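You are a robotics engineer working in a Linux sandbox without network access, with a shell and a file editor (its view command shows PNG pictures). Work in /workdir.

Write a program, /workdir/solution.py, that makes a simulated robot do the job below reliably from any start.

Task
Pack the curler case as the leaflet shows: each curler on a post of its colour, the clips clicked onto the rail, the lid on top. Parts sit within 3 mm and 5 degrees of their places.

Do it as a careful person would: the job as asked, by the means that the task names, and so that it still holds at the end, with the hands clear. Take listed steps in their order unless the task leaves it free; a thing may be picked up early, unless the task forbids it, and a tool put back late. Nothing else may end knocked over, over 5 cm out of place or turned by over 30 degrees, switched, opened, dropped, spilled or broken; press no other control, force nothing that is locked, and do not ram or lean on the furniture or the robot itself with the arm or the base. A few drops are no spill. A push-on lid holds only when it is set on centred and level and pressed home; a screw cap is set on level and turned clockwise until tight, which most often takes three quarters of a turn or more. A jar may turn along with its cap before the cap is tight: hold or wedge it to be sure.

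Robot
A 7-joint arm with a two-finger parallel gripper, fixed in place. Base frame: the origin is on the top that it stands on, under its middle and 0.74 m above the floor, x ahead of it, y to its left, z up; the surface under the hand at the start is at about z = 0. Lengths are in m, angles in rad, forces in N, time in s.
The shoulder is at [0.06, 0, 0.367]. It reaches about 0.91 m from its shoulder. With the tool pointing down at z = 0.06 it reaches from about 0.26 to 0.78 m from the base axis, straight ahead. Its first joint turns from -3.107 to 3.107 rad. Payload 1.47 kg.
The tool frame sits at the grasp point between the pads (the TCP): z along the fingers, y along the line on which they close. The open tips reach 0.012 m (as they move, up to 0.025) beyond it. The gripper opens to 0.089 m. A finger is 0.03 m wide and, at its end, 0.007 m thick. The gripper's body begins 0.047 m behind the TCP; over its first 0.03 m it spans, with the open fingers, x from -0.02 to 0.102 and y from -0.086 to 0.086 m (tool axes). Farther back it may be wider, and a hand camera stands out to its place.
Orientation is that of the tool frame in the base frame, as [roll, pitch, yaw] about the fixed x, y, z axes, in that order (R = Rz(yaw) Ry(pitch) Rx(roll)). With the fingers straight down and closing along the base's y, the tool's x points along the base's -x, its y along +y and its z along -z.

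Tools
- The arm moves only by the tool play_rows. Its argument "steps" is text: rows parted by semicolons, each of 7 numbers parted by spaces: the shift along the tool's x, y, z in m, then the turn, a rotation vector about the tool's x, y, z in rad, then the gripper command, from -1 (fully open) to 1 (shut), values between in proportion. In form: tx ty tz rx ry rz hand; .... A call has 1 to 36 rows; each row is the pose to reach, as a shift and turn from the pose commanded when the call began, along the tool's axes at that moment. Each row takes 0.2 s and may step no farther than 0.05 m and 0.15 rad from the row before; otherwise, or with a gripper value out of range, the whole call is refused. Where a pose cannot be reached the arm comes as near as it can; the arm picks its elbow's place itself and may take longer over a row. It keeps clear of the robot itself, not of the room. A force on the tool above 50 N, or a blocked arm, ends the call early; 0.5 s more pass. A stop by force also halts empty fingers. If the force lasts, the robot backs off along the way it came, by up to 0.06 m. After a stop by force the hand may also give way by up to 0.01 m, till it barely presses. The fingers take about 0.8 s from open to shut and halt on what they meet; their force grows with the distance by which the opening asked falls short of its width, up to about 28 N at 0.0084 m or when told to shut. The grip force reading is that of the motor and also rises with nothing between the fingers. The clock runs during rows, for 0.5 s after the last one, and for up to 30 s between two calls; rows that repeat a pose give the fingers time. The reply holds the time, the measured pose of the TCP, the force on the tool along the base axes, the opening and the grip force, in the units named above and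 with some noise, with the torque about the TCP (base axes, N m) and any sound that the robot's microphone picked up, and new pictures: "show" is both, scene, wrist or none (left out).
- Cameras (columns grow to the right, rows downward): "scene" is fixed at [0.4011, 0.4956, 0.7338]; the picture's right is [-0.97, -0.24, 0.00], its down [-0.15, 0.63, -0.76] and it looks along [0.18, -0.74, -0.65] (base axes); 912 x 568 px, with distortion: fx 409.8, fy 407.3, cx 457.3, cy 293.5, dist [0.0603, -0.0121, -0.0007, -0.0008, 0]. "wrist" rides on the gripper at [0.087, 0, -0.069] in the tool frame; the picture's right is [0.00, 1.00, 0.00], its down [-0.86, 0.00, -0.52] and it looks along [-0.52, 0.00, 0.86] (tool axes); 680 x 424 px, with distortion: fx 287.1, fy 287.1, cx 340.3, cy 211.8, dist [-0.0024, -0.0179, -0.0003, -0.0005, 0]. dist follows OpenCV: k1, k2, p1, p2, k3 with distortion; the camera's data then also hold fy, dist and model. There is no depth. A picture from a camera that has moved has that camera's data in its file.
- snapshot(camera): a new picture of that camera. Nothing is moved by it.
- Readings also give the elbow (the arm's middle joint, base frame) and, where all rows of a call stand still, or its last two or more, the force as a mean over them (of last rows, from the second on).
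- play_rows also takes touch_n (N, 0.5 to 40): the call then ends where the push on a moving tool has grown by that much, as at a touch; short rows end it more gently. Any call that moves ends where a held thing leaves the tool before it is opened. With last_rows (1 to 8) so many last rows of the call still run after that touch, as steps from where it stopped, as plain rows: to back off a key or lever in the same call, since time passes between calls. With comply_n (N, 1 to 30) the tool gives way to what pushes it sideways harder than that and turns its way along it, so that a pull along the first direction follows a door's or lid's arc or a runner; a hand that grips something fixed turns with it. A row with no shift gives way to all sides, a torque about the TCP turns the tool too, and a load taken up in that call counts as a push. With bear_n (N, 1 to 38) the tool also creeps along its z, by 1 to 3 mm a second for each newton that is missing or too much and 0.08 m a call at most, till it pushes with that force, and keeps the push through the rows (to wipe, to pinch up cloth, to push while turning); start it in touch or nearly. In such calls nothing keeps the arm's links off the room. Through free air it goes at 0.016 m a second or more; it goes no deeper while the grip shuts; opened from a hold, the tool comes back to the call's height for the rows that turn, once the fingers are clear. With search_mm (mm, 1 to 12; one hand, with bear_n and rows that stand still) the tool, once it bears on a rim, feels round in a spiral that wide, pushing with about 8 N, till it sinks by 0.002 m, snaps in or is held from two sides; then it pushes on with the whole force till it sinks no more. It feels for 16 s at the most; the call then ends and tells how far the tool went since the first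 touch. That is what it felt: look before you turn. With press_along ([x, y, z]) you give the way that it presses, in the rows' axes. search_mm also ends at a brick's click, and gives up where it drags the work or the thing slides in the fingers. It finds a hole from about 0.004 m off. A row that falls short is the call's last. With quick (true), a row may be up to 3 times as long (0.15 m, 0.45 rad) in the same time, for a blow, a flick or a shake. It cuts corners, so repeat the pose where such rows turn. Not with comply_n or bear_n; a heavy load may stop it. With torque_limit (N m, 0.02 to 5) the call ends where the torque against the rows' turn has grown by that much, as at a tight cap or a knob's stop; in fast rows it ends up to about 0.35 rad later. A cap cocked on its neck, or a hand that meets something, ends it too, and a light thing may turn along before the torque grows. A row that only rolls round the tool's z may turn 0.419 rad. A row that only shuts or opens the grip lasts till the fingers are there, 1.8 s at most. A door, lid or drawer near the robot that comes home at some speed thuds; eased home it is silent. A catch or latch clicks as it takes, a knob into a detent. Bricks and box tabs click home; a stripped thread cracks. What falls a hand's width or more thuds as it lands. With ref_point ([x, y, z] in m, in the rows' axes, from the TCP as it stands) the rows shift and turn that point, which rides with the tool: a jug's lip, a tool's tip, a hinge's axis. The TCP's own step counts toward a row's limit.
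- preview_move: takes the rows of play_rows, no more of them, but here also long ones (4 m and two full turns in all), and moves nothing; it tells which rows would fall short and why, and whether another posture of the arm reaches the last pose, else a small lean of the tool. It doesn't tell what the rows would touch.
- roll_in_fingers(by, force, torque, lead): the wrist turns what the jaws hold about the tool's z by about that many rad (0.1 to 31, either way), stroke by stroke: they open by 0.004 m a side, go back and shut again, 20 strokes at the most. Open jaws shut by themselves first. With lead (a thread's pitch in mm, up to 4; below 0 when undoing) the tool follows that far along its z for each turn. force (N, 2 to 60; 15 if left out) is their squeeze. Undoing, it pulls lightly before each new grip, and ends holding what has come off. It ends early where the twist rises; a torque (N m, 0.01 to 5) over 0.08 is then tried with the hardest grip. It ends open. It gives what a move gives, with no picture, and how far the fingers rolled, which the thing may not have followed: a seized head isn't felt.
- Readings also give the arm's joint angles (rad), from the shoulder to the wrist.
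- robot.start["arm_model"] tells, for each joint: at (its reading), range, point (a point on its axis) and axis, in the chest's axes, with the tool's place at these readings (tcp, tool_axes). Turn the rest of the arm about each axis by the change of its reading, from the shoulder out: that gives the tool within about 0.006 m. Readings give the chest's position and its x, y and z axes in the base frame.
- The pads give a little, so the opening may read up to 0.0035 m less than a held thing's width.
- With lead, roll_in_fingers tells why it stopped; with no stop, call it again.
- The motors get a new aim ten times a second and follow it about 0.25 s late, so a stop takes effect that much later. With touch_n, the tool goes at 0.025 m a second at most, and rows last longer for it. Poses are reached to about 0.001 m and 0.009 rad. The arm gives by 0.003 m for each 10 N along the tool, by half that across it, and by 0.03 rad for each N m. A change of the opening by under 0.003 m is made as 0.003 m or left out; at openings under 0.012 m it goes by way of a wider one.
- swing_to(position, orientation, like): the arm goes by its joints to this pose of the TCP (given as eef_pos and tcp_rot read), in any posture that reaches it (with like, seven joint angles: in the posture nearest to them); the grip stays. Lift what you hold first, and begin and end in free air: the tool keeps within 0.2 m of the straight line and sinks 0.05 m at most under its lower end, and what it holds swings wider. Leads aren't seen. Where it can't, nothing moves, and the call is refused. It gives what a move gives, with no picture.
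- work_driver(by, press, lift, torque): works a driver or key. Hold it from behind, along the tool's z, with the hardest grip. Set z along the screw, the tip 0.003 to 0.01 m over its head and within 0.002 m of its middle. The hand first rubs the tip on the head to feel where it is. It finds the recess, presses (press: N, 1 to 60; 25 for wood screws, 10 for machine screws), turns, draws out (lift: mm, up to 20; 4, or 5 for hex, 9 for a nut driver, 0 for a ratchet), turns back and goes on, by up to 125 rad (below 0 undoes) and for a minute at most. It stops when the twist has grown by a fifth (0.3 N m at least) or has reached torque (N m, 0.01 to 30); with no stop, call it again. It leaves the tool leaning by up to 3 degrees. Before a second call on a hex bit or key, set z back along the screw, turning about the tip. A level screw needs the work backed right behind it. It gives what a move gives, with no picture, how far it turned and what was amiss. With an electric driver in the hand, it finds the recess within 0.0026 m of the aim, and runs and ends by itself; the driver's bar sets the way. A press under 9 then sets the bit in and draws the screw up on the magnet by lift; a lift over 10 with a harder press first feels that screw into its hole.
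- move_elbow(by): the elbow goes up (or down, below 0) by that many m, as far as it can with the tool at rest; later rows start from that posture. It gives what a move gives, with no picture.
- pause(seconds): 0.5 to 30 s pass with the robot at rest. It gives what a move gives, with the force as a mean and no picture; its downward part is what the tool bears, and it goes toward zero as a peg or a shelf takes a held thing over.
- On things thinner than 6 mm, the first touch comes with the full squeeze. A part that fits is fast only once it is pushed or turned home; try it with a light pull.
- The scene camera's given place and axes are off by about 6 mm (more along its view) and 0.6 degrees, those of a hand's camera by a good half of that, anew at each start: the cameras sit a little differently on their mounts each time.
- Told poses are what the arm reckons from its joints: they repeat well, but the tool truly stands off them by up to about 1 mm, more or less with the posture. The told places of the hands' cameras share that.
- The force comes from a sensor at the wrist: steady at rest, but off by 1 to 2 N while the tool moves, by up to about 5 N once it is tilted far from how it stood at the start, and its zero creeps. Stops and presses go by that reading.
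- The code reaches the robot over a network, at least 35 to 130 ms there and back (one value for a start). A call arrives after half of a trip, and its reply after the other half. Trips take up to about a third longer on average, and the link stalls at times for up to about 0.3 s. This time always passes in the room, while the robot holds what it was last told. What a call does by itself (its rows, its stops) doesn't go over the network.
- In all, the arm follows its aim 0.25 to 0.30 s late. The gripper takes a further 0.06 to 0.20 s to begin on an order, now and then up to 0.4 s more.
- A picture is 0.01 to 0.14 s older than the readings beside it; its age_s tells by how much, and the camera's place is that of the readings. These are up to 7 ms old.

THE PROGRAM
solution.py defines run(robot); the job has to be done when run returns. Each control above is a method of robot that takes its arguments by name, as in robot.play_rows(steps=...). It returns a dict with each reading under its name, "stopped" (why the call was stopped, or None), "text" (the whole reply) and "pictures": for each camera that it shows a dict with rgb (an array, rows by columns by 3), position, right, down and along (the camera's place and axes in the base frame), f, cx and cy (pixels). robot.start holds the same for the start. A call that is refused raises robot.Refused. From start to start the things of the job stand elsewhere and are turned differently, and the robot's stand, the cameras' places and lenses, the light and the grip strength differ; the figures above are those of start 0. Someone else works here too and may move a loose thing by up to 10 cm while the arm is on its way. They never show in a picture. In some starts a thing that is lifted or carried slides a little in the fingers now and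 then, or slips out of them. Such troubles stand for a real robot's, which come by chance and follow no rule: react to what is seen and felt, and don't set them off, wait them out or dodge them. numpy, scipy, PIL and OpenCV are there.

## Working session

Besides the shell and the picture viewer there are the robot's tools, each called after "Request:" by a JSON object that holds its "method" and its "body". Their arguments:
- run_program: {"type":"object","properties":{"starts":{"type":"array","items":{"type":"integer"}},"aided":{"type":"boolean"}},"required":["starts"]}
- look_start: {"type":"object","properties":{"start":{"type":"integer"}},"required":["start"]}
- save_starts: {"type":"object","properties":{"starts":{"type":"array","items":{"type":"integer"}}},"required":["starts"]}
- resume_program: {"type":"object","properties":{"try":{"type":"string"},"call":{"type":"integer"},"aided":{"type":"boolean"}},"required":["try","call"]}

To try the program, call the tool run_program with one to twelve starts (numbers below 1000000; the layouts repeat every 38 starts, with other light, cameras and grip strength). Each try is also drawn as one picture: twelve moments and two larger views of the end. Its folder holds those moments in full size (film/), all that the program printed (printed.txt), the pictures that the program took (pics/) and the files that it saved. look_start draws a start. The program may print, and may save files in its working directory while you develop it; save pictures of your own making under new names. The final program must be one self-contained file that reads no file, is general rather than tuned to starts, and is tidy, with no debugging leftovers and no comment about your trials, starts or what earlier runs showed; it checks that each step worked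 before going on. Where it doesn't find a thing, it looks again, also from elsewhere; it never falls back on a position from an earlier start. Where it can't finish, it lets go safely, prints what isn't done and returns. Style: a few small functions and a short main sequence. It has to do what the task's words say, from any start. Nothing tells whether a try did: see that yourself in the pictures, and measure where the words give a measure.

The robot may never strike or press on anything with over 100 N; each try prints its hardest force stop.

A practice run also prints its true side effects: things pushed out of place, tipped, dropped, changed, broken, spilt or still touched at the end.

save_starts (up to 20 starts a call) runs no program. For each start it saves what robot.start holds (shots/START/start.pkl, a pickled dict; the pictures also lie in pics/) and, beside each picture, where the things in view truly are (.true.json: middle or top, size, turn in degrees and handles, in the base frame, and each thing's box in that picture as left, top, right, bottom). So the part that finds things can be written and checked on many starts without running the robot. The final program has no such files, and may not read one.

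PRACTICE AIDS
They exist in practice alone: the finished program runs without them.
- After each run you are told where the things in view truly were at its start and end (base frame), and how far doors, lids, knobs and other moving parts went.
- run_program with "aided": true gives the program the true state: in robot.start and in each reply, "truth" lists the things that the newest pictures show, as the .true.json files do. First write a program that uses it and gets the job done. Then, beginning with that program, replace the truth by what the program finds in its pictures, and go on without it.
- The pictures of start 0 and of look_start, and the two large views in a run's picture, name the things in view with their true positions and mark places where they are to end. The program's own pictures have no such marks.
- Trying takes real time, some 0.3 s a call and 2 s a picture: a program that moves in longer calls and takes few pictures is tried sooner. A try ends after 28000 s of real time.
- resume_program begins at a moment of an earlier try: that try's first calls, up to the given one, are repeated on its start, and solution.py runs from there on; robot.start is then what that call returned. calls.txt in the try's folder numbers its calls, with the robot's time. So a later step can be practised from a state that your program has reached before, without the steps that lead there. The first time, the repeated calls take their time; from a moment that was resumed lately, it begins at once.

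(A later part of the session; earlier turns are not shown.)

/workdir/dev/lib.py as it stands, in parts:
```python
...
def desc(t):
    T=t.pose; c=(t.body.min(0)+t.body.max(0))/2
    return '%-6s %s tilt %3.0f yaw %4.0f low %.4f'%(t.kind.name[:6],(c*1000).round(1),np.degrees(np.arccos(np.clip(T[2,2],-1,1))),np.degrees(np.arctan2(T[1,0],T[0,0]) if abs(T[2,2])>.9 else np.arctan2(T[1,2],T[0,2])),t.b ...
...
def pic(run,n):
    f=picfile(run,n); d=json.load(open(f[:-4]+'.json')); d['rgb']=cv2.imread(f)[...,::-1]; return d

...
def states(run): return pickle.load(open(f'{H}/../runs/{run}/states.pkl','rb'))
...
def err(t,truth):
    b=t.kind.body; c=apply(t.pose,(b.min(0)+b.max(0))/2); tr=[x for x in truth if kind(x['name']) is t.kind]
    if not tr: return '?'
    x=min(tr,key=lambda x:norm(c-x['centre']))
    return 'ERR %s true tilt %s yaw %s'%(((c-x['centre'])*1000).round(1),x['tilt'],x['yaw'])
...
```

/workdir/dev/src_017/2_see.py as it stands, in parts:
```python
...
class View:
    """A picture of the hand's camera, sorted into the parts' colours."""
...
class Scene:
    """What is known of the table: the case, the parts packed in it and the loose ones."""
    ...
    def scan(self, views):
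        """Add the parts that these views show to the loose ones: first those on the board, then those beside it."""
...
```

Request:
{"method": "run_program", "body": {"starts": [27,28,29,30,31,32,33,34,35,36], "aided": true}}

```text
start 27: the program ran to its end; ended at 774 s after 388 calls; force stops 0; side effects: none; picture: runs/018_start27/film.png
truly, at the start (base frame, m): large purple curler middle [0.339, 0.114, 0.045], turned 135.0 degrees; large purple curler middle [0.384, -0.033, 0.045], turned 135.0 degrees; large purple curler middle [0.285, -0.036, 0.045], turned 135.0 degrees; medium teal curler middle [0.435, 0.018, 0.045], turned 135.0 degrees; medium teal curler middle [0.288, 0.063, 0.045], turned 135.0 degrees; medium teal curler middle [0.333, -0.084, 0.045], turned 135.0 degrees; small orange curler middle [0.387, 0.066, 0.045], turned 135.0 degrees; small orange curler middle [0.336, 0.015, 0.045], turned 135.0 degrees; small orange curler middle [0.237, 0.012, 0.045], turned 135.0 degrees; curler case lid middle [0.614, -0.373, 0.06], turned 135.0 degrees; pink curler clip middle [0.778, -0.311, 0.031], turned 135.0 degrees; pink curler clip middle [0.737, -0.27, 0.031], turned 135.0 degrees; pink curler clip middle [0.696, -0.229, 0.031], turned 135.0 degrees; pink curler clip middle [0.655, -0.188, 0.031], turned 135.0 degrees; roller case leaflet middle [0.278, -0.44, 0.133], turned 121.0 degrees; curler case middle [0.474, -0.17, 0.051], turned 135.0 degrees
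truly, at the end (base frame, m): large purple curler middle [0.451, -0.216, 0.079], turned 118.0 degrees; large purple curler middle [0.487, -0.251, 0.079], turned 134.0 degrees; large purple curler middle [0.416, -0.18, 0.079], turned 112.0 degrees; medium teal curler middle [0.522, -0.216, 0.079], turned -173.0 degrees; medium teal curler middle [0.451, -0.145, 0.079], turned 178.0 degrees; medium teal curler middle [0.487, -0.181, 0.079], turned 149.0 degrees; small orange curler middle [0.555, -0.183, 0.079], turned 143.0 degrees; small orange curler middle [0.519, -0.148, 0.079], turned 144.0 degrees; small orange curler middle [0.484, -0.113, 0.079], turned -164.0 degrees; curler case lid middle [0.472, -0.169, 0.094], turned 135.0 degrees; pink curler clip middle [0.456, -0.08, 0.074], turned -45.0 degrees; pink curler clip middle [0.431, -0.104, 0.074], turned 135.0 degrees; pink curler clip middle [0.383, -0.152, 0.074], turned 135.0 degrees; pink curler clip middle [0.407, -0.128, 0.074], turned 135.0 degrees; curler case middle [0.473, -0.169, 0.051], turned 135.0 degrees; roller case work board middle [0.474, -0.17, 0.009], turned 135.0 degrees
The case is packed.

start 28: the program ran to its end; ended at 818 s after 389 calls; force stops 0; side effects: none; picture: runs/018_start28/film.png
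truly, at the start (base frame, m): large purple curler middle [0.339, 0.114, 0.045], turned 135.0 degrees; large purple curler middle [0.384, -0.033, 0.045], turned 135.0 degrees; large purple curler middle [0.285, -0.036, 0.045], turned 135.0 degrees; medium teal curler middle [0.435, 0.018, 0.045], turned 135.0 degrees; medium teal curler middle [0.288, 0.063, 0.045], turned 135.0 degrees; medium teal curler middle [0.333, -0.084, 0.045], turned 135.0 degrees; small orange curler middle [0.387, 0.066, 0.045], turned 135.0 degrees; small orange curler middle [0.336, 0.015, 0.045], turned 135.0 degrees; small orange curler middle [0.237, 0.012, 0.045], turned 135.0 degrees; curler case lid middle [0.614, -0.373, 0.06], turned 135.0 degrees; pink curler clip middle [0.778, -0.311, 0.031], turned 135.0 degrees; pink curler clip middle [0.737, -0.27, 0.031], turned 135.0 degrees; pink curler clip middle [0.696, -0.229, 0.031], turned 135.0 degrees; pink curler clip middle [0.655, -0.188, 0.031], turned 135.0 degrees; curler case middle [0.474, -0.17, 0.051], turned 135.0 degrees; roller case work board middle [0.474, -0.17, 0.009], turned 135.0 degrees
truly, at the end (base frame, m): large purple curler middle [0.452, -0.216, 0.079], turned -159.0 degrees; large purple curler middle [0.487, -0.251, 0.079], turned 136.0 degrees; large purple curler middle [0.416, -0.18, 0.079], turned 101.0 degrees; medium teal curler middle [0.522, -0.216, 0.079], turned -174.0 degrees; medium teal curler middle [0.452, -0.145, 0.079], turned 180.0 degrees; medium teal curler middle [0.487, -0.18, 0.079], turned 145.0 degrees; small orange curler middle [0.555, -0.183, 0.079], turned 145.0 degrees; small orange curler middle [0.519, -0.148, 0.079], turned 140.0 degrees; small orange curler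 middle [0.484, -0.112, 0.079], turned -164.0 degrees; curler case lid middle [0.472, -0.169, 0.094], turned 135.0 degrees; pink curler clip middle [0.456, -0.079, 0.074], turned -45.0 degrees; pink curler clip middle [0.431, -0.103, 0.074], turned 135.0 degrees; pink curler clip middle [0.383, -0.151, 0.074], turned 135.0 degrees; pink curler clip middle [0.407, -0.127, 0.074], turned 135.0 degrees; curler case middle [0.473, -0.169, 0.051], turned 135.0 degrees; roller case work board middle [0.474, -0.17, 0.009], turned 135.0 degrees
The case is packed.

start 29: the program crashed; ended at 842 s after 407 calls; force stops 0; side effects: none; picture: runs/018_start29/film.png
truly, at the start (base frame, m): large purple curler middle [0.339, 0.114, 0.045], turned 135.0 degrees; large purple curler middle [0.384, -0.033, 0.045], turned 135.0 degrees; large purple curler middle [0.285, -0.036, 0.045], turned 135.0 degrees; medium teal curler middle [0.435, 0.018, 0.045], turned 135.0 degrees; medium teal curler middle [0.288, 0.063, 0.045], turned 135.0 degrees; medium teal curler middle [0.333, -0.084, 0.045], turned 135.0 degrees; small orange curler middle [0.387, 0.066, 0.045], turned 135.0 degrees; small orange curler middle [0.336, 0.015, 0.045], turned 135.0 degrees; small orange curler middle [0.237, 0.012, 0.045], turned 135.0 degrees; curler case lid middle [0.614, -0.373, 0.06], turned 135.0 degrees; pink curler clip middle [0.778, -0.311, 0.031], turned 135.0 degrees; pink curler clip middle [0.737, -0.27, 0.031], turned 135.0 degrees; pink curler clip middle [0.696, -0.229, 0.031], turned 135.0 degrees; pink curler clip middle [0.655, -0.188, 0.031], turned 135.0 degrees; roller case leaflet middle [0.258, -0.398, 0.133], turned 140.0 degrees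; curler case middle [0.474, -0.17, 0.051], turned 135.0 degrees
truly, at the end (base frame, m): large purple curler middle [0.451, -0.216, 0.079], turned 118.0 degrees; large purple curler middle [0.487, -0.251, 0.079], turned 126.0 degrees; large purple curler middle [0.416, -0.181, 0.079], turned 105.0 degrees; medium teal curler middle [0.522, -0.216, 0.079], turned 146.0 degrees; medium teal curler middle [0.451, -0.146, 0.079], turned 172.0 degrees; medium teal curler middle [0.487, -0.181, 0.079], turned 152.0 degrees; small orange curler middle [0.555, -0.184, 0.079], turned 159.0 degrees; small orange curler middle [0.519, -0.148, 0.079], turned 143.0 degrees; small orange curler middle [0.484, -0.113, 0.079], turned -166.0 degrees; curler case lid middle [0.474, -0.168, 0.097], turned 135.0 degrees; pink curler clip middle [0.455, -0.08, 0.074], turned -45.0 degrees; pink curler clip middle [0.431, -0.104, 0.074], turned 135.0 degrees; pink curler clip middle [0.407, -0.128, 0.074], turned 135.0 degrees; pink curler clip middle [0.383, -0.152, 0.074], turned 135.0 degrees; curler case middle [0.473, -0.17, 0.051], turned 135.0 degrees; roller case work board middle [0.474, -0.17, 0.009], turned 135.0 degrees
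Looking again: a lid is not in its place
Traceback (most recent call last):
  File "solution.py", line 1138, in run
    pack(hand, scene)
    ~~~~^^^^^^^^^^^^^
  File "solution.py", line 1123, in pack
    take_step(hand, scene)
    ~~~~~~~~~^^^^^^^^^^^^^
  File "solution.py", line 1204, in w
    try: return f(hand, scene, *a)
                ~^^^^^^^^^^^^^^^^^
  File "solution.py", line 1166, in w
    try: r = f(*a, **k)
             ~^^^^^^^^^
  File "solution.py", line 1102, in take_step
    kind, slot = scene.open_slots()[0]
                 ~~~~~~~~~~~~~~~~~~^^^
IndexError: list index out of range

start 30: the program ran to its end; ended at 762 s after 396 calls; force stops 0; side effects: none; picture: runs/018_start30/film.png
truly, at the start (base frame, m): large purple curler middle [0.339, 0.114, 0.045], turned 135.0 degrees; large purple curler middle [0.384, -0.033, 0.045], turned 135.0 degrees; large purple curler middle [0.285, -0.036, 0.045], turned 135.0 degrees; medium teal curler middle [0.435, 0.018, 0.045], turned 135.0 degrees; medium teal curler middle [0.288, 0.063, 0.045], turned 135.0 degrees; medium teal curler middle [0.333, -0.084, 0.045], turned 135.0 degrees; small orange curler middle [0.387, 0.066, 0.045], turned 135.0 degrees; small orange curler middle [0.336, 0.015, 0.045], turned 135.0 degrees; small orange curler middle [0.237, 0.012, 0.045], turned 135.0 degrees; curler case lid middle [0.614, -0.373, 0.06], turned 135.0 degrees; pink curler clip middle [0.778, -0.311, 0.031], turned 135.0 degrees; pink curler clip middle [0.737, -0.27, 0.031], turned 135.0 degrees; pink curler clip middle [0.696, -0.229, 0.031], turned 135.0 degrees; pink curler clip middle [0.655, -0.188, 0.031], turned 135.0 degrees; curler case middle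 [0.474, -0.17, 0.051], turned 135.0 degrees; roller case work board middle [0.474, -0.17, 0.009], turned 135.0 degrees
truly, at the end (base frame, m): large purple curler middle [0.452, -0.215, 0.079], turned 118.0 degrees; large purple curler middle [0.487, -0.251, 0.079], turned 134.0 degrees; large purple curler middle [0.416, -0.18, 0.079], turned 102.0 degrees; medium teal curler middle [0.522, -0.216, 0.079], turned -167.0 degrees; medium teal curler middle [0.451, -0.145, 0.079], turned 179.0 degrees; medium teal curler middle [0.487, -0.18, 0.079], turned 152.0 degrees; small orange curler middle [0.555, -0.184, 0.079], turned 161.0 degrees; small orange curler middle [0.519, -0.148, 0.079], turned 143.0 degrees; small orange curler middle [0.484, -0.113, 0.079], turned -177.0 degrees; curler case lid middle [0.472, -0.169, 0.094], turned 135.0 degrees; pink curler clip middle [0.456, -0.08, 0.074], turned -45.0 degrees; pink curler clip middle [0.431, -0.104, 0.074], turned 135.0 degrees; pink curler clip middle [0.407, -0.128, 0.074], turned 135.0 degrees; pink curler clip middle [0.383, -0.152, 0.074], turned 135.0 degrees; curler case middle [0.473, -0.169, 0.051], turned 135.0 degrees; roller case work board middle [0.474, -0.17, 0.009], turned 135.0 degrees
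The case is packed.

start 31: the program ran to its end; ended at 915 s after 438 calls; force stops 0; side effects: none; picture: runs/018_start31/film.png
truly, at the start (base frame, m): large purple curler middle [0.339, 0.114, 0.045], turned 135.0 degrees; large purple curler middle [0.384, -0.033, 0.045], turned 135.0 degrees; large purple curler middle [0.285, -0.036, 0.045], turned 135.0 degrees; medium teal curler middle [0.435, 0.018, 0.045], turned 135.0 degrees; medium teal curler middle [0.288, 0.063, 0.045], turned 135.0 degrees; medium teal curler middle [0.333, -0.084, 0.045], turned 135.0 degrees; small orange curler middle [0.387, 0.066, 0.045], turned 135.0 degrees; small orange curler middle [0.336, 0.015, 0.045], turned 135.0 degrees; small orange curler middle [0.237, 0.012, 0.045], turned 135.0 degrees; curler case lid middle [0.614, -0.373, 0.06], turned 135.0 degrees; pink curler clip middle [0.778, -0.311, 0.031], turned 135.0 degrees; pink curler clip middle [0.737, -0.27, 0.031], turned 135.0 degrees; pink curler clip middle [0.696, -0.229, 0.031], turned 135.0 degrees; pink curler clip middle [0.655, -0.188, 0.031], turned 135.0 degrees; roller case leaflet middle [0.266, -0.427, 0.133], turned 144.0 degrees; curler case middle [0.474, -0.17, 0.051], turned 135.0 degrees
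truly, at the end (base frame, m): large purple curler middle [0.452, -0.216, 0.079], turned 119.0 degrees; large purple curler middle [0.487, -0.251, 0.079], turned 135.0 degrees; large purple curler middle [0.416, -0.181, 0.079], turned 114.0 degrees; medium teal curler middle [0.522, -0.216, 0.079], turned 121.0 degrees; medium teal curler middle [0.451, -0.145, 0.079], turned 173.0 degrees; medium teal curler middle [0.487, -0.18, 0.079], turned 146.0 degrees; small orange curler middle [0.555, -0.183, 0.079], turned 155.0 degrees; small orange curler middle [0.519, -0.148, 0.079], turned 145.0 degrees; small orange curler middle [0.484, -0.113, 0.079], turned -151.0 degrees; curler case lid middle [0.472, -0.169, 0.094], turned 135.0 degrees; pink curler clip middle [0.455, -0.08, 0.074], turned -44.0 degrees; pink curler clip middle [0.431, -0.104, 0.074], turned 135.0 degrees; pink curler clip middle [0.383, -0.152, 0.074], turned 135.0 degrees; pink curler clip middle [0.407, -0.128, 0.074], turned 135.0 degrees; curler case middle [0.473, -0.169, 0.051], turned 135.0 degrees; roller case work board middle [0.474, -0.17, 0.009], turned 135.0 degrees
Looking again: stopped in row 7: the held thing left the tool; the commanded pose is now the measured one
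The case is packed.

start 32: the program did not end by itself; ended at 165 s after 94 calls; force stops 0; side effects: none; picture: runs/018_start32/film.png
truly, at the start (base frame, m): large purple curler middle [0.339, 0.114, 0.045], turned 135.0 degrees; large purple curler middle [0.384, -0.033, 0.045], turned 135.0 degrees; large purple curler middle [0.285, -0.036, 0.045], turned 135.0 degrees; medium teal curler middle [0.435, 0.018, 0.045], turned 135.0 degrees; medium teal curler middle [0.288, 0.063, 0.045], turned 135.0 degrees; medium teal curler middle [0.333, -0.084, 0.045], turned 135.0 degrees; small orange curler middle [0.387, 0.066, 0.045], turned 135.0 degrees; small orange curler middle [0.336, 0.015, 0.045], turned 135.0 degrees; small orange curler middle [0.237, 0.012, 0.045], turned 135.0 degrees; curler case lid middle [0.614, -0.373, 0.06], turned 135.0 degrees; pink curler clip middle [0.778, -0.311, 0.031], turned 135.0 degrees; pink curler clip middle [0.737, -0.27, 0.031], turned 135.0 degrees; pink curler clip middle [0.696, -0.229, 0.031], turned 135.0 degrees; pink curler clip middle [0.655, -0.188, 0.031], turned 135.0 degrees; curler case middle [0.474, -0.17, 0.051], turned 135.0 degrees; roller case work board middle [0.474, -0.17, 0.009], turned 135.0 degrees
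truly, at the end (base frame, m): large purple curler middle [0.339, 0.114, 0.045], turned 135.0 degrees; large purple curler middle [0.384, -0.033, 0.045], turned 135.0 degrees; large purple curler middle [0.285, -0.036, 0.045], turned 135.0 degrees; medium teal curler middle [0.435, 0.018, 0.045], turned 135.0 degrees; medium teal curler middle [0.288, 0.063, 0.045], turned 135.0 degrees; medium teal curler middle [0.333, -0.084, 0.045], turned 135.0 degrees; small orange curler middle [0.387, 0.066, 0.045], turned 135.0 degrees; small orange curler middle [0.336, 0.015, 0.045], turned 135.0 degrees; small orange curler middle [0.237, 0.012, 0.045], turned 135.0 degrees; curler case lid middle [0.614, -0.373, 0.06], turned 135.0 degrees; pink curler clip middle [0.778, -0.311, 0.031], turned 135.0 degrees; pink curler clip middle [0.737, -0.27, 0.031], turned 135.0 degrees; pink curler clip middle [0.696, -0.229, 0.031], turned 135.0 degrees; pink curler clip middle [0.655, -0.188, 0.031], turned 135.0 degrees; curler case middle [0.474, -0.17, 0.051], turned 135.0 degrees; roller case work board middle [0.474, -0.17, 0.009], turned 135.0 degrees

start 33: the program ran to its end; ended at 729 s after 382 calls; force stops 0; side effects: none; picture: runs/018_start33/film.png
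truly, at the start (base frame, m): large purple curler middle [0.339, 0.114, 0.045], turned 135.0 degrees; large purple curler middle [0.384, -0.033, 0.045], turned 135.0 degrees; large purple curler middle [0.285, -0.036, 0.045], turned 135.0 degrees; medium teal curler middle [0.435, 0.018, 0.045], turned 135.0 degrees; medium teal curler middle [0.288, 0.063, 0.045], turned 135.0 degrees; medium teal curler middle [0.333, -0.084, 0.045], turned 135.0 degrees; small orange curler middle [0.387, 0.066, 0.045], turned 135.0 degrees; small orange curler middle [0.336, 0.015, 0.045], turned 135.0 degrees; small orange curler middle [0.237, 0.012, 0.045], turned 135.0 degrees; curler case lid middle [0.614, -0.373, 0.06], turned 135.0 degrees; pink curler clip middle [0.778, -0.311, 0.031], turned 135.0 degrees; pink curler clip middle [0.737, -0.27, 0.031], turned 135.0 degrees; pink curler clip middle [0.696, -0.229, 0.031], turned 135.0 degrees; pink curler clip middle [0.655, -0.188, 0.031], turned 135.0 degrees; curler case middle [0.474, -0.17, 0.051], turned 135.0 degrees; roller case work board middle [0.474, -0.17, 0.009], turned 135.0 degrees
truly, at the end (base frame, m): large purple curler middle [0.451, -0.216, 0.079], turned 121.0 degrees; large purple curler middle [0.487, -0.251, 0.079], turned 123.0 degrees; large purple curler middle [0.416, -0.18, 0.079], turned 110.0 degrees; medium teal curler middle [0.522, -0.216, 0.079], turned 116.0 degrees; medium teal curler middle [0.451, -0.145, 0.079], turned 171.0 degrees; medium teal curler middle [0.487, -0.18, 0.079], turned 146.0 degrees; small orange curler middle [0.555, -0.183, 0.079], turned 147.0 degrees; small orange curler middle [0.519, -0.148, 0.079], turned 150.0 degrees; small orange curler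 middle [0.484, -0.112, 0.079], turned -161.0 degrees; curler case lid middle [0.472, -0.169, 0.094], turned 135.0 degrees; pink curler clip middle [0.456, -0.079, 0.074], turned -45.0 degrees; pink curler clip middle [0.432, -0.103, 0.074], turned 135.0 degrees; pink curler clip middle [0.407, -0.127, 0.074], turned 135.0 degrees; pink curler clip middle [0.383, -0.151, 0.074], turned 135.0 degrees; curler case middle [0.473, -0.169, 0.051], turned 135.0 degrees; roller case work board middle [0.474, -0.17, 0.009], turned 135.0 degrees
The case is packed.

start 34: the program ran to its end; ended at 776 s after 385 calls; force stops 0; side effects: none; picture: runs/018_start34/film.png
truly, at the start (base frame, m): large purple curler middle [0.339, 0.114, 0.045], turned 135.0 degrees; large purple curler middle [0.384, -0.033, 0.045], turned 135.0 degrees; large purple curler middle [0.285, -0.036, 0.045], turned 135.0 degrees; medium teal curler middle [0.435, 0.018, 0.045], turned 135.0 degrees; medium teal curler middle [0.288, 0.063, 0.045], turned 135.0 degrees; medium teal curler middle [0.333, -0.084, 0.045], turned 135.0 degrees; small orange curler middle [0.387, 0.066, 0.045], turned 135.0 degrees; small orange curler middle [0.336, 0.015, 0.045], turned 135.0 degrees; small orange curler middle [0.237, 0.012, 0.045], turned 135.0 degrees; curler case lid middle [0.614, -0.373, 0.06], turned 135.0 degrees; pink curler clip middle [0.778, -0.311, 0.031], turned 135.0 degrees; pink curler clip middle [0.737, -0.27, 0.031], turned 135.0 degrees; pink curler clip middle [0.696, -0.229, 0.031], turned 135.0 degrees; pink curler clip middle [0.655, -0.188, 0.031], turned 135.0 degrees; curler case middle [0.474, -0.17, 0.051], turned 135.0 degrees; roller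 case work board middle [0.474, -0.17, 0.009], turned 135.0 degrees
truly, at the end (base frame, m): large purple curler middle [0.452, -0.215, 0.079], turned 125.0 degrees; large purple curler middle [0.487, -0.251, 0.079], turned 133.0 degrees; large purple curler middle [0.416, -0.18, 0.079], turned 102.0 degrees; medium teal curler middle [0.523, -0.216, 0.079], turned 123.0 degrees; medium teal curler middle [0.452, -0.145, 0.079], turned 168.0 degrees; medium teal curler middle [0.487, -0.18, 0.079], turned 150.0 degrees; small orange curler middle [0.555, -0.183, 0.079], turned 156.0 degrees; small orange curler middle [0.519, -0.148, 0.079], turned 150.0 degrees; small orange curler middle [0.484, -0.113, 0.079], turned -172.0 degrees; curler case lid middle [0.472, -0.169, 0.094], turned 135.0 degrees; pink curler clip middle [0.456, -0.079, 0.074], turned -45.0 degrees; pink curler clip middle [0.432, -0.103, 0.074], turned 135.0 degrees; pink curler clip middle [0.383, -0.151, 0.074], turned 134.0 degrees; pink curler clip middle [0.407, -0.127, 0.074], turned 135.0 degrees; curler case middle [0.473, -0.169, 0.051], turned 135.0 degrees; roller case work board middle [0.474, -0.17, 0.009], turned 135.0 degrees
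The case is packed.

start 35: the program did not end by itself; ended at 170 s after 95 calls; force stops 0; side effects: none; picture: runs/018_start35/film.png
truly, at the start (base frame, m): large purple curler middle [0.339, 0.114, 0.045], turned 135.0 degrees; large purple curler middle [0.384, -0.033, 0.045], turned 135.0 degrees; large purple curler middle [0.285, -0.036, 0.045], turned 135.0 degrees; medium teal curler middle [0.435, 0.018, 0.045], turned 135.0 degrees; medium teal curler middle [0.288, 0.063, 0.045], turned 135.0 degrees; medium teal curler middle [0.333, -0.084, 0.045], turned 135.0 degrees; small orange curler middle [0.387, 0.066, 0.045], turned 135.0 degrees; small orange curler middle [0.336, 0.015, 0.045], turned 135.0 degrees; small orange curler middle [0.237, 0.012, 0.045], turned 135.0 degrees; curler case lid middle [0.614, -0.373, 0.06], turned 135.0 degrees; pink curler clip middle [0.778, -0.311, 0.031], turned 135.0 degrees; pink curler clip middle [0.737, -0.27, 0.031], turned 135.0 degrees; pink curler clip middle [0.696, -0.229, 0.031], turned 135.0 degrees; pink curler clip middle [0.655, -0.188, 0.031], turned 135.0 degrees; curler case middle [0.474, -0.17, 0.051], turned 135.0 degrees; roller case work board middle [0.474, -0.17, 0.009], turned 135.0 degrees
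truly, at the end (base frame, m): large purple curler middle [0.339, 0.114, 0.045], turned 135.0 degrees; large purple curler middle [0.384, -0.033, 0.045], turned 135.0 degrees; large purple curler middle [0.285, -0.036, 0.045], turned 135.0 degrees; medium teal curler middle [0.435, 0.018, 0.045], turned 135.0 degrees; medium teal curler middle [0.288, 0.063, 0.045], turned 135.0 degrees; medium teal curler middle [0.333, -0.084, 0.045], turned 135.0 degrees; small orange curler middle [0.387, 0.066, 0.045], turned 135.0 degrees; small orange curler middle [0.336, 0.015, 0.045], turned 135.0 degrees; small orange curler middle [0.237, 0.012, 0.045], turned 135.0 degrees; curler case lid middle [0.614, -0.373, 0.06], turned 135.0 degrees; pink curler clip middle [0.778, -0.311, 0.031], turned 135.0 degrees; pink curler clip middle [0.737, -0.27, 0.031], turned 135.0 degrees; pink curler clip middle [0.696, -0.229, 0.031], turned 135.0 degrees; pink curler clip middle [0.655, -0.188, 0.031], turned 135.0 degrees; curler case middle [0.474, -0.17, 0.051], turned 135.0 degrees; roller case work board middle [0.474, -0.17, 0.009], turned 135.0 degrees

start 36: the program ran to its end; ended at 742 s after 382 calls; force stops 0; side effects: none; picture: runs/018_start36/film.png
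truly, at the start (base frame, m): large purple curler middle [0.339, 0.114, 0.045], turned 135.0 degrees; large purple curler middle [0.384, -0.033, 0.045], turned 135.0 degrees; large purple curler middle [0.285, -0.036, 0.045], turned 135.0 degrees; medium teal curler middle [0.435, 0.018, 0.045], turned 135.0 degrees; medium teal curler middle [0.288, 0.063, 0.045], turned 135.0 degrees; medium teal curler middle [0.333, -0.084, 0.045], turned 135.0 degrees; small orange curler middle [0.387, 0.066, 0.045], turned 135.0 degrees; small orange curler middle [0.336, 0.015, 0.045], turned 135.0 degrees; small orange curler middle [0.237, 0.012, 0.045], turned 135.0 degrees; curler case lid middle [0.614, -0.373, 0.06], turned 135.0 degrees; pink curler clip middle [0.778, -0.311, 0.031], turned 135.0 degrees; pink curler clip middle [0.737, -0.27, 0.031], turned 135.0 degrees; pink curler clip middle [0.696, -0.229, 0.031], turned 135.0 degrees; pink curler clip middle [0.655, -0.188, 0.031], turned 135.0 degrees; curler case middle [0.474, -0.17, 0.051], turned 135.0 degrees; roller case work board middle [0.474, -0.17, 0.009], turned 135.0 degrees
truly, at the end (base frame, m): large purple curler middle [0.452, -0.215, 0.079], turned 118.0 degrees; large purple curler middle [0.487, -0.251, 0.079], turned 125.0 degrees; large purple curler middle [0.416, -0.18, 0.079], turned 108.0 degrees; medium teal curler middle [0.522, -0.216, 0.079], turned 115.0 degrees; medium teal curler middle [0.451, -0.145, 0.079], turned 169.0 degrees; medium teal curler middle [0.487, -0.18, 0.079], turned 147.0 degrees; small orange curler middle [0.555, -0.183, 0.079], turned 146.0 degrees; small orange curler middle [0.519, -0.148, 0.079], turned 153.0 degrees; small orange curler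 middle [0.484, -0.112, 0.079], turned -167.0 degrees; curler case lid middle [0.472, -0.169, 0.094], turned 135.0 degrees; pink curler clip middle [0.456, -0.079, 0.074], turned -45.0 degrees; pink curler clip middle [0.431, -0.103, 0.074], turned 135.0 degrees; pink curler clip middle [0.407, -0.127, 0.074], turned 135.0 degrees; pink curler clip middle [0.383, -0.151, 0.074], turned 135.0 degrees; curler case middle [0.473, -0.169, 0.051], turned 135.0 degrees; roller case work board middle [0.474, -0.17, 0.009], turned 135.0 degrees
The case is packed.
```

```bash
cd /workdir/runs; free -m; for s in 32 35; do echo == $s; tail -22 018_start$s/log.txt | cut -c1-150; cat 018_start$s/printed.txt; tail -3 018_start$s/calls.txt | cut -c1-200; ls -la --time-style=full-iso 018_start$s | cut -c30-; done; dmesg 2>/dev/null | tail -5; cat /sys/fs/cgroup/memory.events /sys/fs/cgroup/memory.max /sys/fs/cgroup/memory.peak 2>/dev/null
```

```text
               total        used        free      shared  buff/cache   available
Mem:            3984         332        3654          13         220        3651
Swap:              0           0           0
== 32
    c72 t129 r17  [339.  112.3 165.2] F [0.1, -0.1, 0.1] gap 0.0887 j [0.3  2.83 0.14 0.56 1.65] mean force: [0.19, -0.24, 0.01]
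  look 28
    c74 t131 r7  [243.7  59.2 155.3] F [0.1, -0.4, 0.1] gap 0.0887 j [ 0.64  3.   -0.04  0.83  2.34] mean force: [-0.17, -0.45, 0.12]
    c75 t133 swing  [242.9  59.7 195.6] F [0.2, -0.4, -0.1] gap 0.0887 j [-0.02  2.95 -0.36  1.08  2.55] 
    c76 t134 r4  [243.   59.7 155.5] F [0.3, -0.3, 0.3] gap 0.0887 j [-0.    2.98 -0.41  0.89  2.61] mean force: [0.58, -0.27, -0.26]
  look 29
    c78 t140 r22  [263.1  13.2 162.7] F [0.2, -0.3, -0.1] gap 0.0887 j [-0.78  2.95 -0.51  0.92  0.39] mean force: [0.24, -0.27, -0.17]
    c79 t141 swing  [262.9  12.7 203.1] F [0.4, -0.4, -0.3] gap 0.0887 j [ 0.    2.93 -0.    1.03  0.  ] 
    c80 t143 r4  [262.1  12.7 163.5] F [0.1, -0.3, -0.1] gap 0.0887 j [-0.    2.98 -0.    0.84  0.  ] mean force: [0.42, -0.23, -0.27]
  look 30
    c82 t148 r22  [249.1 -35.4 154.7] F [0.2, 0.0, -0.2] gap 0.0887 j [-0.87  2.99 -0.15  0.83 -2.2 ] mean force: [0.21, 0.0, -0.15]
    c83 t150 swing  [249.1 -36.3 195.5] F [0.1, -0.3, -0.2] gap 0.0887 j [-0.04  2.95  0.32  1.07 -2.52] 
    c84 t151 r4  [249.3 -35.8 155. ] F [0.2, -0.1, 0.1] gap 0.0887 j [-0.06  2.98  0.37  0.88 -2.58] mean force: [0.52, -0.37, -0.42]
  look 31
    c86 t153 r7  [334.4 -85.2 166. ] F [0.1, -0.1, 0.0] gap 0.0887 j [ 0.26  2.88  0.15  0.56 -1.86] mean force: [0.23, -0.36, -0.04]
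  look 32
    c88 t158 r17  [333.5 -85.1 165.8] F [0.2, -0.4, 0.0] gap 0.0887 j [ 0.61  2.87  0.36  0.59 -0.26] mean force: [0.23, -0.34, -0.08]
    c89 t159 swing  [334.  -84.5 205.7] F [0.1, -0.1, -0.3] gap 0.0887 j [-0.    2.84 -0.    0.74  0.01] 
    c90 t161 r4  [333.1 -85.4 166. ] F [0.3, 0.0, -0.2] gap 0.0887 j [-0.01  2.88  0.    0.56 -0.01] mean force: [0.52, -0.44, -0.13]
  look 33
    c92 t165 r17  [333.3 -85.3 166.4] F [0.2, -0.2, 0.0] gap 0.0887 j [0.3  2.89 0.17 0.56 1.63] mean force: [0.15, -0.2, -0.02]
  look 34
91 160.8 s snapshot
92 165.0 s play_rows
93 165.1 s snapshot

4096 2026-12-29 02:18:57.467544311 +0000 .
4096 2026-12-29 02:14:01.147531813 +0000 ..
1840 1970-01-01 00:00:00.000000000 +0000 calls.txt
4096 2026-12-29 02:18:56.511544271 +0000 film
4101 1970-01-01 00:00:00.000000000 +0000 film.png
9502 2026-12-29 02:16:07.539537144 +0000 log.txt
4096 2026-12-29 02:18:09.387542283 +0000 pics
   0 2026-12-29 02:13:29.944984837 +0000 printed.txt
2207 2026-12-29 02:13:29.635176595 +0000 solution.py
6803 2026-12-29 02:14:03.275263656 +0000 states.pkl
== 35
    c73 t135 r17  [339.  113.8 165.1] F [0.1, 0.0, -0.4] gap 0.0888 j [0.3  2.83 0.15 0.55 1.64] mean force: [-0.12, 0.0, -0.16]
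  look 28
    c75 t137 r7  [241.5  61.4 155.8] F [0.0, -0.2, -0.4] gap 0.0888 j [ 0.65  3.   -0.02  0.83  2.33] mean force: [-0.45, -0.2, -0.22]
    c76 t138 swing  [241.5  61.4 195.5] F [-0.3, -0.4, -0.2] gap 0.0888 j [-0.02  2.95 -0.35  1.08  2.55] 
    c77 t140 r4  [240.5  61.2 155.1] F [-0.1, -0.3, -0.1] gap 0.0888 j [ 0.    2.99 -0.4   0.89  2.61] mean force: [0.01, -0.09, -0.51]
  look 29
    c79 t145 r22  [261.5  15.  162.9] F [-0.4, 0.2, -0.2] gap 0.0888 j [-0.78  2.96 -0.51  0.93  0.39] mean force: [-0.18, -0.06, -0.17]
    c80 t147 swing  [261.3  14.6 203.3] F [-0.1, -0.2, -0.3] gap 0.0888 j [0.01 2.93 0.   1.03 0.  ] 
    c81 t148 r4  [260.4  14.5 162.6] F [-0.3, -0.2, -0.1] gap 0.0888 j [-0.    2.98  0.    0.84 -0.01] mean force: [0.12, -0.07, -0.51]
  look 30
    c83 t153 r22  [248.4 -34.1 155.2] F [-0.1, 0.0, -0.4] gap 0.0888 j [-0.87  3.   -0.16  0.84 -2.2 ] mean force: [-0.15, -0.07, -0.19]
    c84 t155 swing  [248.5 -34.7 195.2] F [-0.2, 0.0, -0.3] gap 0.0888 j [-0.05  2.95  0.32  1.07 -2.52] 
    c85 t156 r4  [247.4 -34.3 155.8] F [-0.3, -0.1, 0.0] gap 0.0888 j [-0.06  2.99  0.37  0.88 -2.58] mean force: [0.12, -0.2, -0.37]
  look 31
    c87 t159 r7  [333.4 -84.1 165.6] F [-0.4, 0.2, -0.2] gap 0.0888 j [ 0.26  2.88  0.14  0.57 -1.85] mean force: [-0.03, -0.36, -0.05]
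  look 32
    c89 t163 r17  [333.4 -83.7 166.3] F [-0.1, -0.1, -0.1] gap 0.0888 j [ 0.58  2.88  0.35  0.59 -0.25] mean force: [-0.1, -0.13, -0.2]
    c90 t164 swing  [332.9 -84.4 205.4] F [0.0, 0.0, -0.3] gap 0.0888 j [-0.01  2.85 -0.01  0.73  0.01] 
    c91 t166 r4  [331.6 -84.4 166.1] F [-0.1, 0.0, -0.2] gap 0.0888 j [-0.02  2.89 -0.    0.56 -0.  ] mean force: [0.01, -0.03, -0.29]
  look 33
    c93 t170 r17  [332.4 -84.3 165.7] F [-0.3, -0.1, -0.3] gap 0.0888 j [0.29 2.88 0.17 0.57 1.62] mean force: [-0.16, -0.07, -0.24]
  look 34
92 165.8 s snapshot
93 170.0 s play_rows
94 170.0 s snapshot

4096 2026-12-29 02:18:18.555542670 +0000 .
4096 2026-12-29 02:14:01.147531813 +0000 ..
1862 1970-01-01 00:00:00.000000000 +0000 calls.txt
4096 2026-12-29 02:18:17.879542641 +0000 film
8901 1970-01-01 00:00:00.000000000 +0000 film.png
9642 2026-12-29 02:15:54.255536583 +0000 log.txt
4096 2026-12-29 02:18:09.391542283 +0000 pics
   0 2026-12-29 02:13:09.499802253 +0000 printed.txt
2207 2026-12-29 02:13:09.185570968 +0000 solution.py
6803 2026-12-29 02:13:39.640302201 +0000 states.pkl
```

```bash
cd /workdir/runs; n=$(grep -n 'MOVE.*lid' 018_start29/log.txt | head -1 | cut -d: -f1); sed -n "$n,\$p" 018_start29/log.txt | sed 's/mean force[^|]*//; s/ j \[[^]]*\]//' | cut -c1-170 | grep -v 'swing\|^    c[0-9]* t[0-9]* r[0-9]*  \[.*gap 0.0889' | head -60; echo; for s in 27 28 30 31 33 34 36; do grep -A14 'HOLD lid' 018_start$s/log.txt | grep 'HOLD\|bear_n\|SEAT' | sed 's/mean force[^|]*//; s/ j \[[^]]*\]//' | cut -c1-140; grep 'SHOWS.*lid' 018_start$s/log.txt | cut -c1-170; done
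```

```text
MOVE 0s #13 cost 0.07 w 14 lid    [ 612.4 -373.    59.8] tilt 0.0 yaw 134.8  ERR [-1.6 -0.  -0.2] true tilt 0 yaw 135.0 
     [ 612. -373.  117.] hd -45 p 0 r 0 -> [ 473. -170.  151.] hd -45 p 0 r 0 pack
    c355 t732 r1  [ 472.9 -169.6  226.2] F [1.0, 0.0, -0.8] gap 0.0222 
    c356 t737 r20  [ 612.8 -372.4  152.3] F [1.1, -0.5, -0.7] gap 0.0222 
    c358 t740 r4  [ 612.1 -373.   151.5] F [0.7, -0.5, -0.6] gap 0.0222 
  look 86
  RECHECK lid    [ 613.2 -373.5   59.8] tilt 0.0 yaw 134.2  ERR [-0.8 -0.5 -0.2] true tilt 0 yaw 135.0 shift 0.9
    c360 t742 r3 {'touch_n': 6} [ 613.2 -373.7  141.6] F [1.4, -0.6, -0.7] gap 0.0222 
  look 87
  RECHECK lid    [ 612.9 -373.5   59.8] tilt 0.0 yaw 134.8  ERR [-1.1 -0.5 -0.2] true tilt 0 yaw 135.0 shift 0.7
    c362 t745 r3 {'touch_n': 6} [ 613.  -373.6  116.7] F [1.2, -0.6, -0.8] gap 0.0222 
    c363 t746 r1  [ 613.  -373.4  116.8] F [-0.5, 0.7, 0.4] gap 0.014 
    c364 t749 r7 {'touch_n': 4.5} [ 613.  -373.7  124.6] F [0.8, -0.1, -2.6] gap 0.014 
    c365 t752 r10  [ 612.6 -373.3  231.7] F [1.1, -0.7, -3.1] gap 0.014 
    c366 t755 r11  [ 473.8 -169.2  231. ] F [1.0, -0.3, -3.1] gap 0.014 
  look 88
  HOLD lid    [ 473.7 -169.3  174. ] tilt 0.1 yaw -45.3  ERR [-0.3  0.7 -0. ] true tilt 0 yaw 135.0 slide [-0. -0.  0. -0. -0.  0.]
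    c368 t759 r5 {'touch_n': 6} [ 473.4 -169.2  163.7] F [1.1, -0.4, -3.2] gap 0.014 
    c369 t763 r14 {'bear_n': 9, 'comply_n': 2} [ 472.6 -169.8  153.7] F [0.8, -0.6, 5.3] gap 0.014 
  look 89
  HOLD lid    [ 473.6 -169.1   96.7] tilt 1.2 yaw -46.0  ERR [-1.4 -0.1 -0.3] true tilt 2 yaw 134.0 slide [-0. -0. -0. -0.  0.  0.]
    c371 t766 r6 {'bear_n': 20, 'comply_n': 2} [ 472.6 -170.   153.5] F [0.6, 0.4, 15.1] gap 0.014 
  SEAT off [ 0.5  2.7  2.8 33.6 -5.2 -9.2]
    c372 t768 r6 {'bear_n': 1, 'comply_n': 1.5} [ 471.6 -169.1  153.5] F [2.5, -1.8, 0.9] gap 0.014 
    c373 t770 r1  [ 471.4 -169.   153.6] F [0.7, -0.3, -0.4] gap 0.0215 
    c374 t772 r6  [ 470.4 -169.6  181.6] F [0.6, -0.2, -0.8] gap 0.0215 
    c375 t776 r14  [ 472.9 -169.9  251.7] F [0.8, -0.3, -0.5] gap 0.0215 
  look 90
    c377 t781 r17  [ 472.9 -169.9  252.2] F [1.1, -0.2, -0.5] gap 0.0215 
  look 91
    c379 t786 r17  [ 473.3 -169.4  251.9] F [1.1, -0.4, -0.7] gap 0.0215 
  look 92
  SHOWS False lid    [ 473.3 -169.5   93.8] tilt 0.0 yaw -45.4  ERR [-0.7 -1.5 -3.2] true tilt 2 yaw 135.0 seen [-1.   0.5  3.7] q 0.73/0.00
!! take_step Trouble: a lid is not in its place
  look 93
  look 94
  look 95
!! call Trouble: the robot refused a move: it found no way there; nothing moved
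  look 96
  look 97
  look 98
SCAN 0s views [93, 94, 95, 96, 97, 98] missing [0, 0, 0, 0, 0] 
      lid    [ 472.5 -169.3   93.8] tilt 0.0 yaw -44.8  ERR [-1.5 -1.3 -3.2] true tilt 2 yaw 135.0
  look 99
  look 100
  look 101
SCAN 0s views [93, 94, 95, 96, 97, 98, 99, 100, 101] missing [0, 0, 0, 0, 0] 
      lid    [ 472.3 -169.3   93.8] tilt 0.0 yaw -43.7  ERR [-1.7 -1.3 -3.2] true tilt 2 yaw 135.0

  HOLD lid    [ 474.4 -170.1  175.5] tilt 0.5 yaw -45.4  ERR [ 0.4 -1.1  0.5] true tilt 1 yaw 135.0 slide [ 0. -0.  0. -0.  0.  0.]
    c377 t755 r14 {'bear_n': 9, 'comply_n': 2} [ 473.9 -169.8  151.7] F [-1.2, 0.1, 8.4] gap 0.0141 
    c378 t757 r6 {'bear_n': 20, 'comply_n': 2} [ 473.9 -169.7  151.5] F [-0.5, 0.3, 15.6] gap 0.0141 
  SEAT off [  1.4  -0.1  -0.4  -0.6 -18.    1.7]
    c379 t758 r6 {'bear_n': 1, 'comply_n': 1.5} [ 470.5 -168.1  153.2] F [1.0, 0.2, 0.6] gap 0.0141 
  SHOWS True lid    [ 474.4 -170.1   94.3] tilt 0.0 yaw -45.3  ERR [ 2.4 -1.1  0.3] true tilt 0 yaw 135.0 seen [-1.5  0.   0.5] q 0.74/0.00
  HOLD lid    [ 474.4 -169.3  175.4] tilt 0.3 yaw -45.4  ERR [ 0.4 -0.3  0.4] true tilt 0 yaw 135.0 slide [-0. -0.  0. -0.  0.  0.]
    c378 t796 r14 {'bear_n': 9, 'comply_n': 2} [ 475.  -169.7  151.1] F [0.7, -0.6, 4.9] gap 0.0139 
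    c379 t798 r6 {'bear_n': 20, 'comply_n': 2} [ 475.  -169.8  151. ] F [-2.0, 1.5, 16.2] gap 0.0139 
  SEAT off [ 1.3  0.6  0.3  5.6 -2.   5.2]
    c380 t800 r6 {'bear_n': 1, 'comply_n': 1.5} [ 473.  -169.5  150.9] F [1.2, -0.2, 1.6] gap 0.0139 
  SHOWS True lid    [ 474.2 -169.1   94. ] tilt 0.0 yaw -45.3  ERR [ 2.2 -0.1 -0. ] true tilt 0 yaw 135.0 seen [-1.   0.2  0.5] q 0.77/0.00
  HOLD lid    [ 474.7 -167.7  176.5] tilt 0.4 yaw -45.6  ERR [0.7 0.3 1.5] true tilt 0 yaw 134.0 slide [-0. -0.  0. -0.  0. -0.]
    c385 t744 r14 {'bear_n': 9, 'comply_n': 2} [ 475.3 -169.   151.9] F [-0.1, -1.3, 6.2] gap 0.0141 
    c386 t745 r6 {'bear_n': 20, 'comply_n': 2} [ 475.3 -168.9  151.9] F [1.0, -0.8, 14.8] gap 0.0141 
  SEAT off [ 1.7  0.3 -0.3  0.6 -7.   1.7]
    c387 t747 r6 {'bear_n': 1, 'comply_n': 1.5} [ 473.1 -167.9  152.9] F [3.3, -0.4, 1.7] gap 0.0141 
  SHOWS True lid    [ 474.6 -168.5   95.3] tilt 0.0 yaw -45.3  ERR [2.6 0.5 1.3] true tilt 0 yaw 135.0 seen [-1.5  0.   0. ] q 0.75/0.00
  HOLD lid    [ 474.1 -170.3  173.1] tilt 0.2 yaw -45.3  ERR [ 1.1 -0.3 -1.9] true tilt 0 yaw 135.0 slide [ 0.  0. -0.  0. -0. -0.]
    c422 t886 r14 {'bear_n': 9, 'comply_n': 2} [ 474.7 -169.7  148.2] F [-0.5, -0.5, 7.7] gap 0.0141 
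    c423 t888 r6 {'bear_n': 20, 'comply_n': 2} [ 474.6 -169.7  148.2] F [-1.4, 1.5, 17.5] gap 0.0141 
  SEAT off [ 1.1  0.5 -0.1  3.6 -5.   0.1]
    c424 t890 r6 {'bear_n': 1, 'comply_n': 1.5} [ 472.2 -170.   148.8] F [1.6, -1.0, -1.0] gap 0.0141 
  SHOWS True lid    [ 474.4 -169.7   91.6] tilt 0.0 yaw -45.1  ERR [ 2.4 -0.7 -2.4] true tilt 0 yaw 135.0 seen [-1.5  0.  -0.3] q 0.74/0.00
  HOLD lid    [ 473.6 -168.8  172.3] tilt 0.2 yaw -44.5  ERR [ 1.6  0.2 -0.7] true tilt 0 yaw 135.0 slide [ 0. -0.  0. -0. -0. -0.]
    c371 t710 r14 {'bear_n': 9, 'comply_n': 2} [ 475.6 -169.5  149.9] F [-0.4, 0.6, 5.5] gap 0.014 
    c372 t711 r6 {'bear_n': 20, 'comply_n': 2} [ 475.6 -169.5  149.9] F [-0.2, 0.4, 14.7] gap 0.014 
  SEAT off [ 1.5 -0.1  0.5 -3.6 -4.  -1.6]
    c373 t713 r6 {'bear_n': 1, 'comply_n': 1.5} [ 474.2 -169.5  150.1] F [-0.6, -0.7, 2.9] gap 0.014 
  SHOWS True lid    [ 474.4 -168.7   92.5] tilt 0.0 yaw -44.8  ERR [ 2.4  0.3 -1.5] true tilt 0 yaw 135.0 seen [-1.2 -0.5  0.5] q 0.74/0.00
  HOLD lid    [ 473.2 -168.8  173.8] tilt 0.1 yaw -45.4  ERR [ 0.2 -0.8 -0.2] true tilt 0 yaw 135.0 slide [-0. -0.  0.  0. -0.  0.]
    c374 t754 r14 {'bear_n': 9, 'comply_n': 2} [ 473.8 -169.3  150.1] F [-0.8, -0.1, 8.9] gap 0.0139 
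    c375 t756 r6 {'bear_n': 20, 'comply_n': 2} [ 473.6 -169.2  149.9] F [-1.1, 0.5, 16.5] gap 0.0139 
  SEAT off [  2.6   0.3  -0.5   1.6 -16.    4.2]
    c376 t758 r6 {'bear_n': 1, 'comply_n': 1.5} [ 470.4 -168.2  151.5] F [0.8, 1.2, -0.8] gap 0.0139 
  SHOWS True lid    [ 473.1 -168.9   93.5] tilt 0.0 yaw -45.2  ERR [ 1.1  0.1 -0.5] true tilt 0 yaw 135.0 seen [-1.5 -0.3  0.5] q 0.75/0.00
  HOLD lid    [ 475.  -168.1  174.2] tilt 0.1 yaw -45.4  ERR [ 1.  -0.1  1.2] true tilt 0 yaw 135.0 slide [-0. -0. -0. -0. -0.  0.]
    c371 t722 r14 {'bear_n': 9, 'comply_n': 2} [ 475.2 -169.4  151. ] F [-0.5, -1.9, 4.8] gap 0.014 
    c372 t724 r6 {'bear_n': 20, 'comply_n': 2} [ 475.2 -169.5  151. ] F [-0.7, -0.7, 17.3] gap 0.014 
  SEAT off [ 0.7  0.2 -0.1  0.4  4.   3. ]
    c373 t726 r6 {'bear_n': 1, 'comply_n': 1.5} [ 473.8 -169.9  150.9] F [0.5, -1.2, 3.1] gap 0.014 
  SHOWS True lid    [ 474.5 -168.9   94.2] tilt 0.0 yaw -45.2  ERR [2.5 0.1 0.2] true tilt 0 yaw 135.0 seen [-1.   0.   0.5] q 0.74/0.00
```

```bash
cd /workdir/dev; cat show.py; python show.py 2 018_start29 88 89 90 92; cat > t_m.py <<'E'
from lib import *
import resource
run='018_start27'; S,T=states(run); st=[s for n,s in S if n=='take_step'][0]
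t0=time.time(); views=[View(pic(run,n),st['mount']) for n in range(8,35)]; t1=time.time()
sc=Scene(st['case']); sc.scan(views)
print('views %.1fs scan %.1fs'%(t1-t0,time.time()-t1),'peak MB',resource.getrusage(resource.RUSAGE_SELF).ru_maxrss//1024)
for t in sc.loose: print(desc(t),err(t,T[20]))
E
python t_m.py; grep -h 'SHOWS' ../runs/018_start*/log.txt | sed 's/.*seen \[//; s/\].*//' | awk '{printf "%s ", $3}' | tr ' ' '\n' | sort -n | uniq -c
```

```text
from lib import *
n=int(sys.argv[1]); ims=[]
for a in sys.argv[2:]:
    if '_' in a: run=a
    else: ims.append(cv2.imread(picfile(run,int(a))))
mont(ims,n)
views 1.4s scan 19.0s peak MB 548
purple [285.1 -36.3  45.8] tilt   0 yaw  159 low 0.0128 ERR [ 0.1 -0.3  0.8] true tilt 0 yaw 135.0
lid    [ 613.7 -373.6   60.3] tilt   0 yaw  135 low 0.0128 ERR [-0.3 -0.6  0.3] true tilt 0 yaw 135.0
purple [384.6 -33.7  45.8] tilt   0 yaw  166 low 0.0128 ERR [ 0.6 -0.7  0.8] true tilt 0 yaw 135.0
purple [339.6 113.3  45.8] tilt   0 yaw   92 low 0.0128 ERR [ 0.6 -0.7  0.8] true tilt 0 yaw 135.0
teal c [332.9 -84.6  45.8] tilt   0 yaw  150 low 0.0128 ERR [-0.1 -0.6  0.8] true tilt 0 yaw 135.0
teal c [288.6  63.   45.8] tilt   0 yaw  137 low 0.0128 ERR [0.6 0.  0.8] true tilt 0 yaw 135.0
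teal c [435.5  16.8  45.8] tilt   0 yaw  172 low 0.0128 ERR [ 0.5 -1.2  0.8] true tilt 0 yaw 135.0
orange [237.3  12.1  45.8] tilt   0 yaw  120 low 0.0128 ERR [0.3 0.1 0.8] true tilt 0 yaw 135.0
orange [388.   65.6  45.8] tilt   0 yaw  107 low 0.0128 ERR [ 1.  -0.4  0.8] true tilt 0 yaw 135.0
orange [336.   14.3  45.8] tilt   0 yaw  110 low 0.0128 ERR [ 0.  -0.7  0.8] true tilt 0 yaw 135.0
clip   [ 778.8 -312.1   31.3] tilt   0 yaw  -46 low 0.0128 ERR [ 0.8 -1.1  0.3] true tilt 0 yaw 135.0
clip   [ 696.8 -229.7   31.3] tilt   0 yaw  -46 low 0.0128 ERR [ 0.8 -0.7  0.3] true tilt 0 yaw 135.0
clip   [ 737.4 -270.5   31.3] tilt   0 yaw  -46 low 0.0128 ERR [ 0.4 -0.5  0.3] true tilt 0 yaw 135.0
clip   [ 655.7 -187.9   31.3] tilt   0 yaw  -44 low 0.0128 ERR [0.7 0.1 0.3] true tilt 0 yaw 135.0
      1 -0.3
     75 0.
      4 0.2
      2 0.3
     18 0.5
      3 0.7
      3 0.8
     21 1.
      3 1.2
      7 1.3
      9 1.5
      1 1.7
      3 1.8
      1 2.
      1 3.7
```

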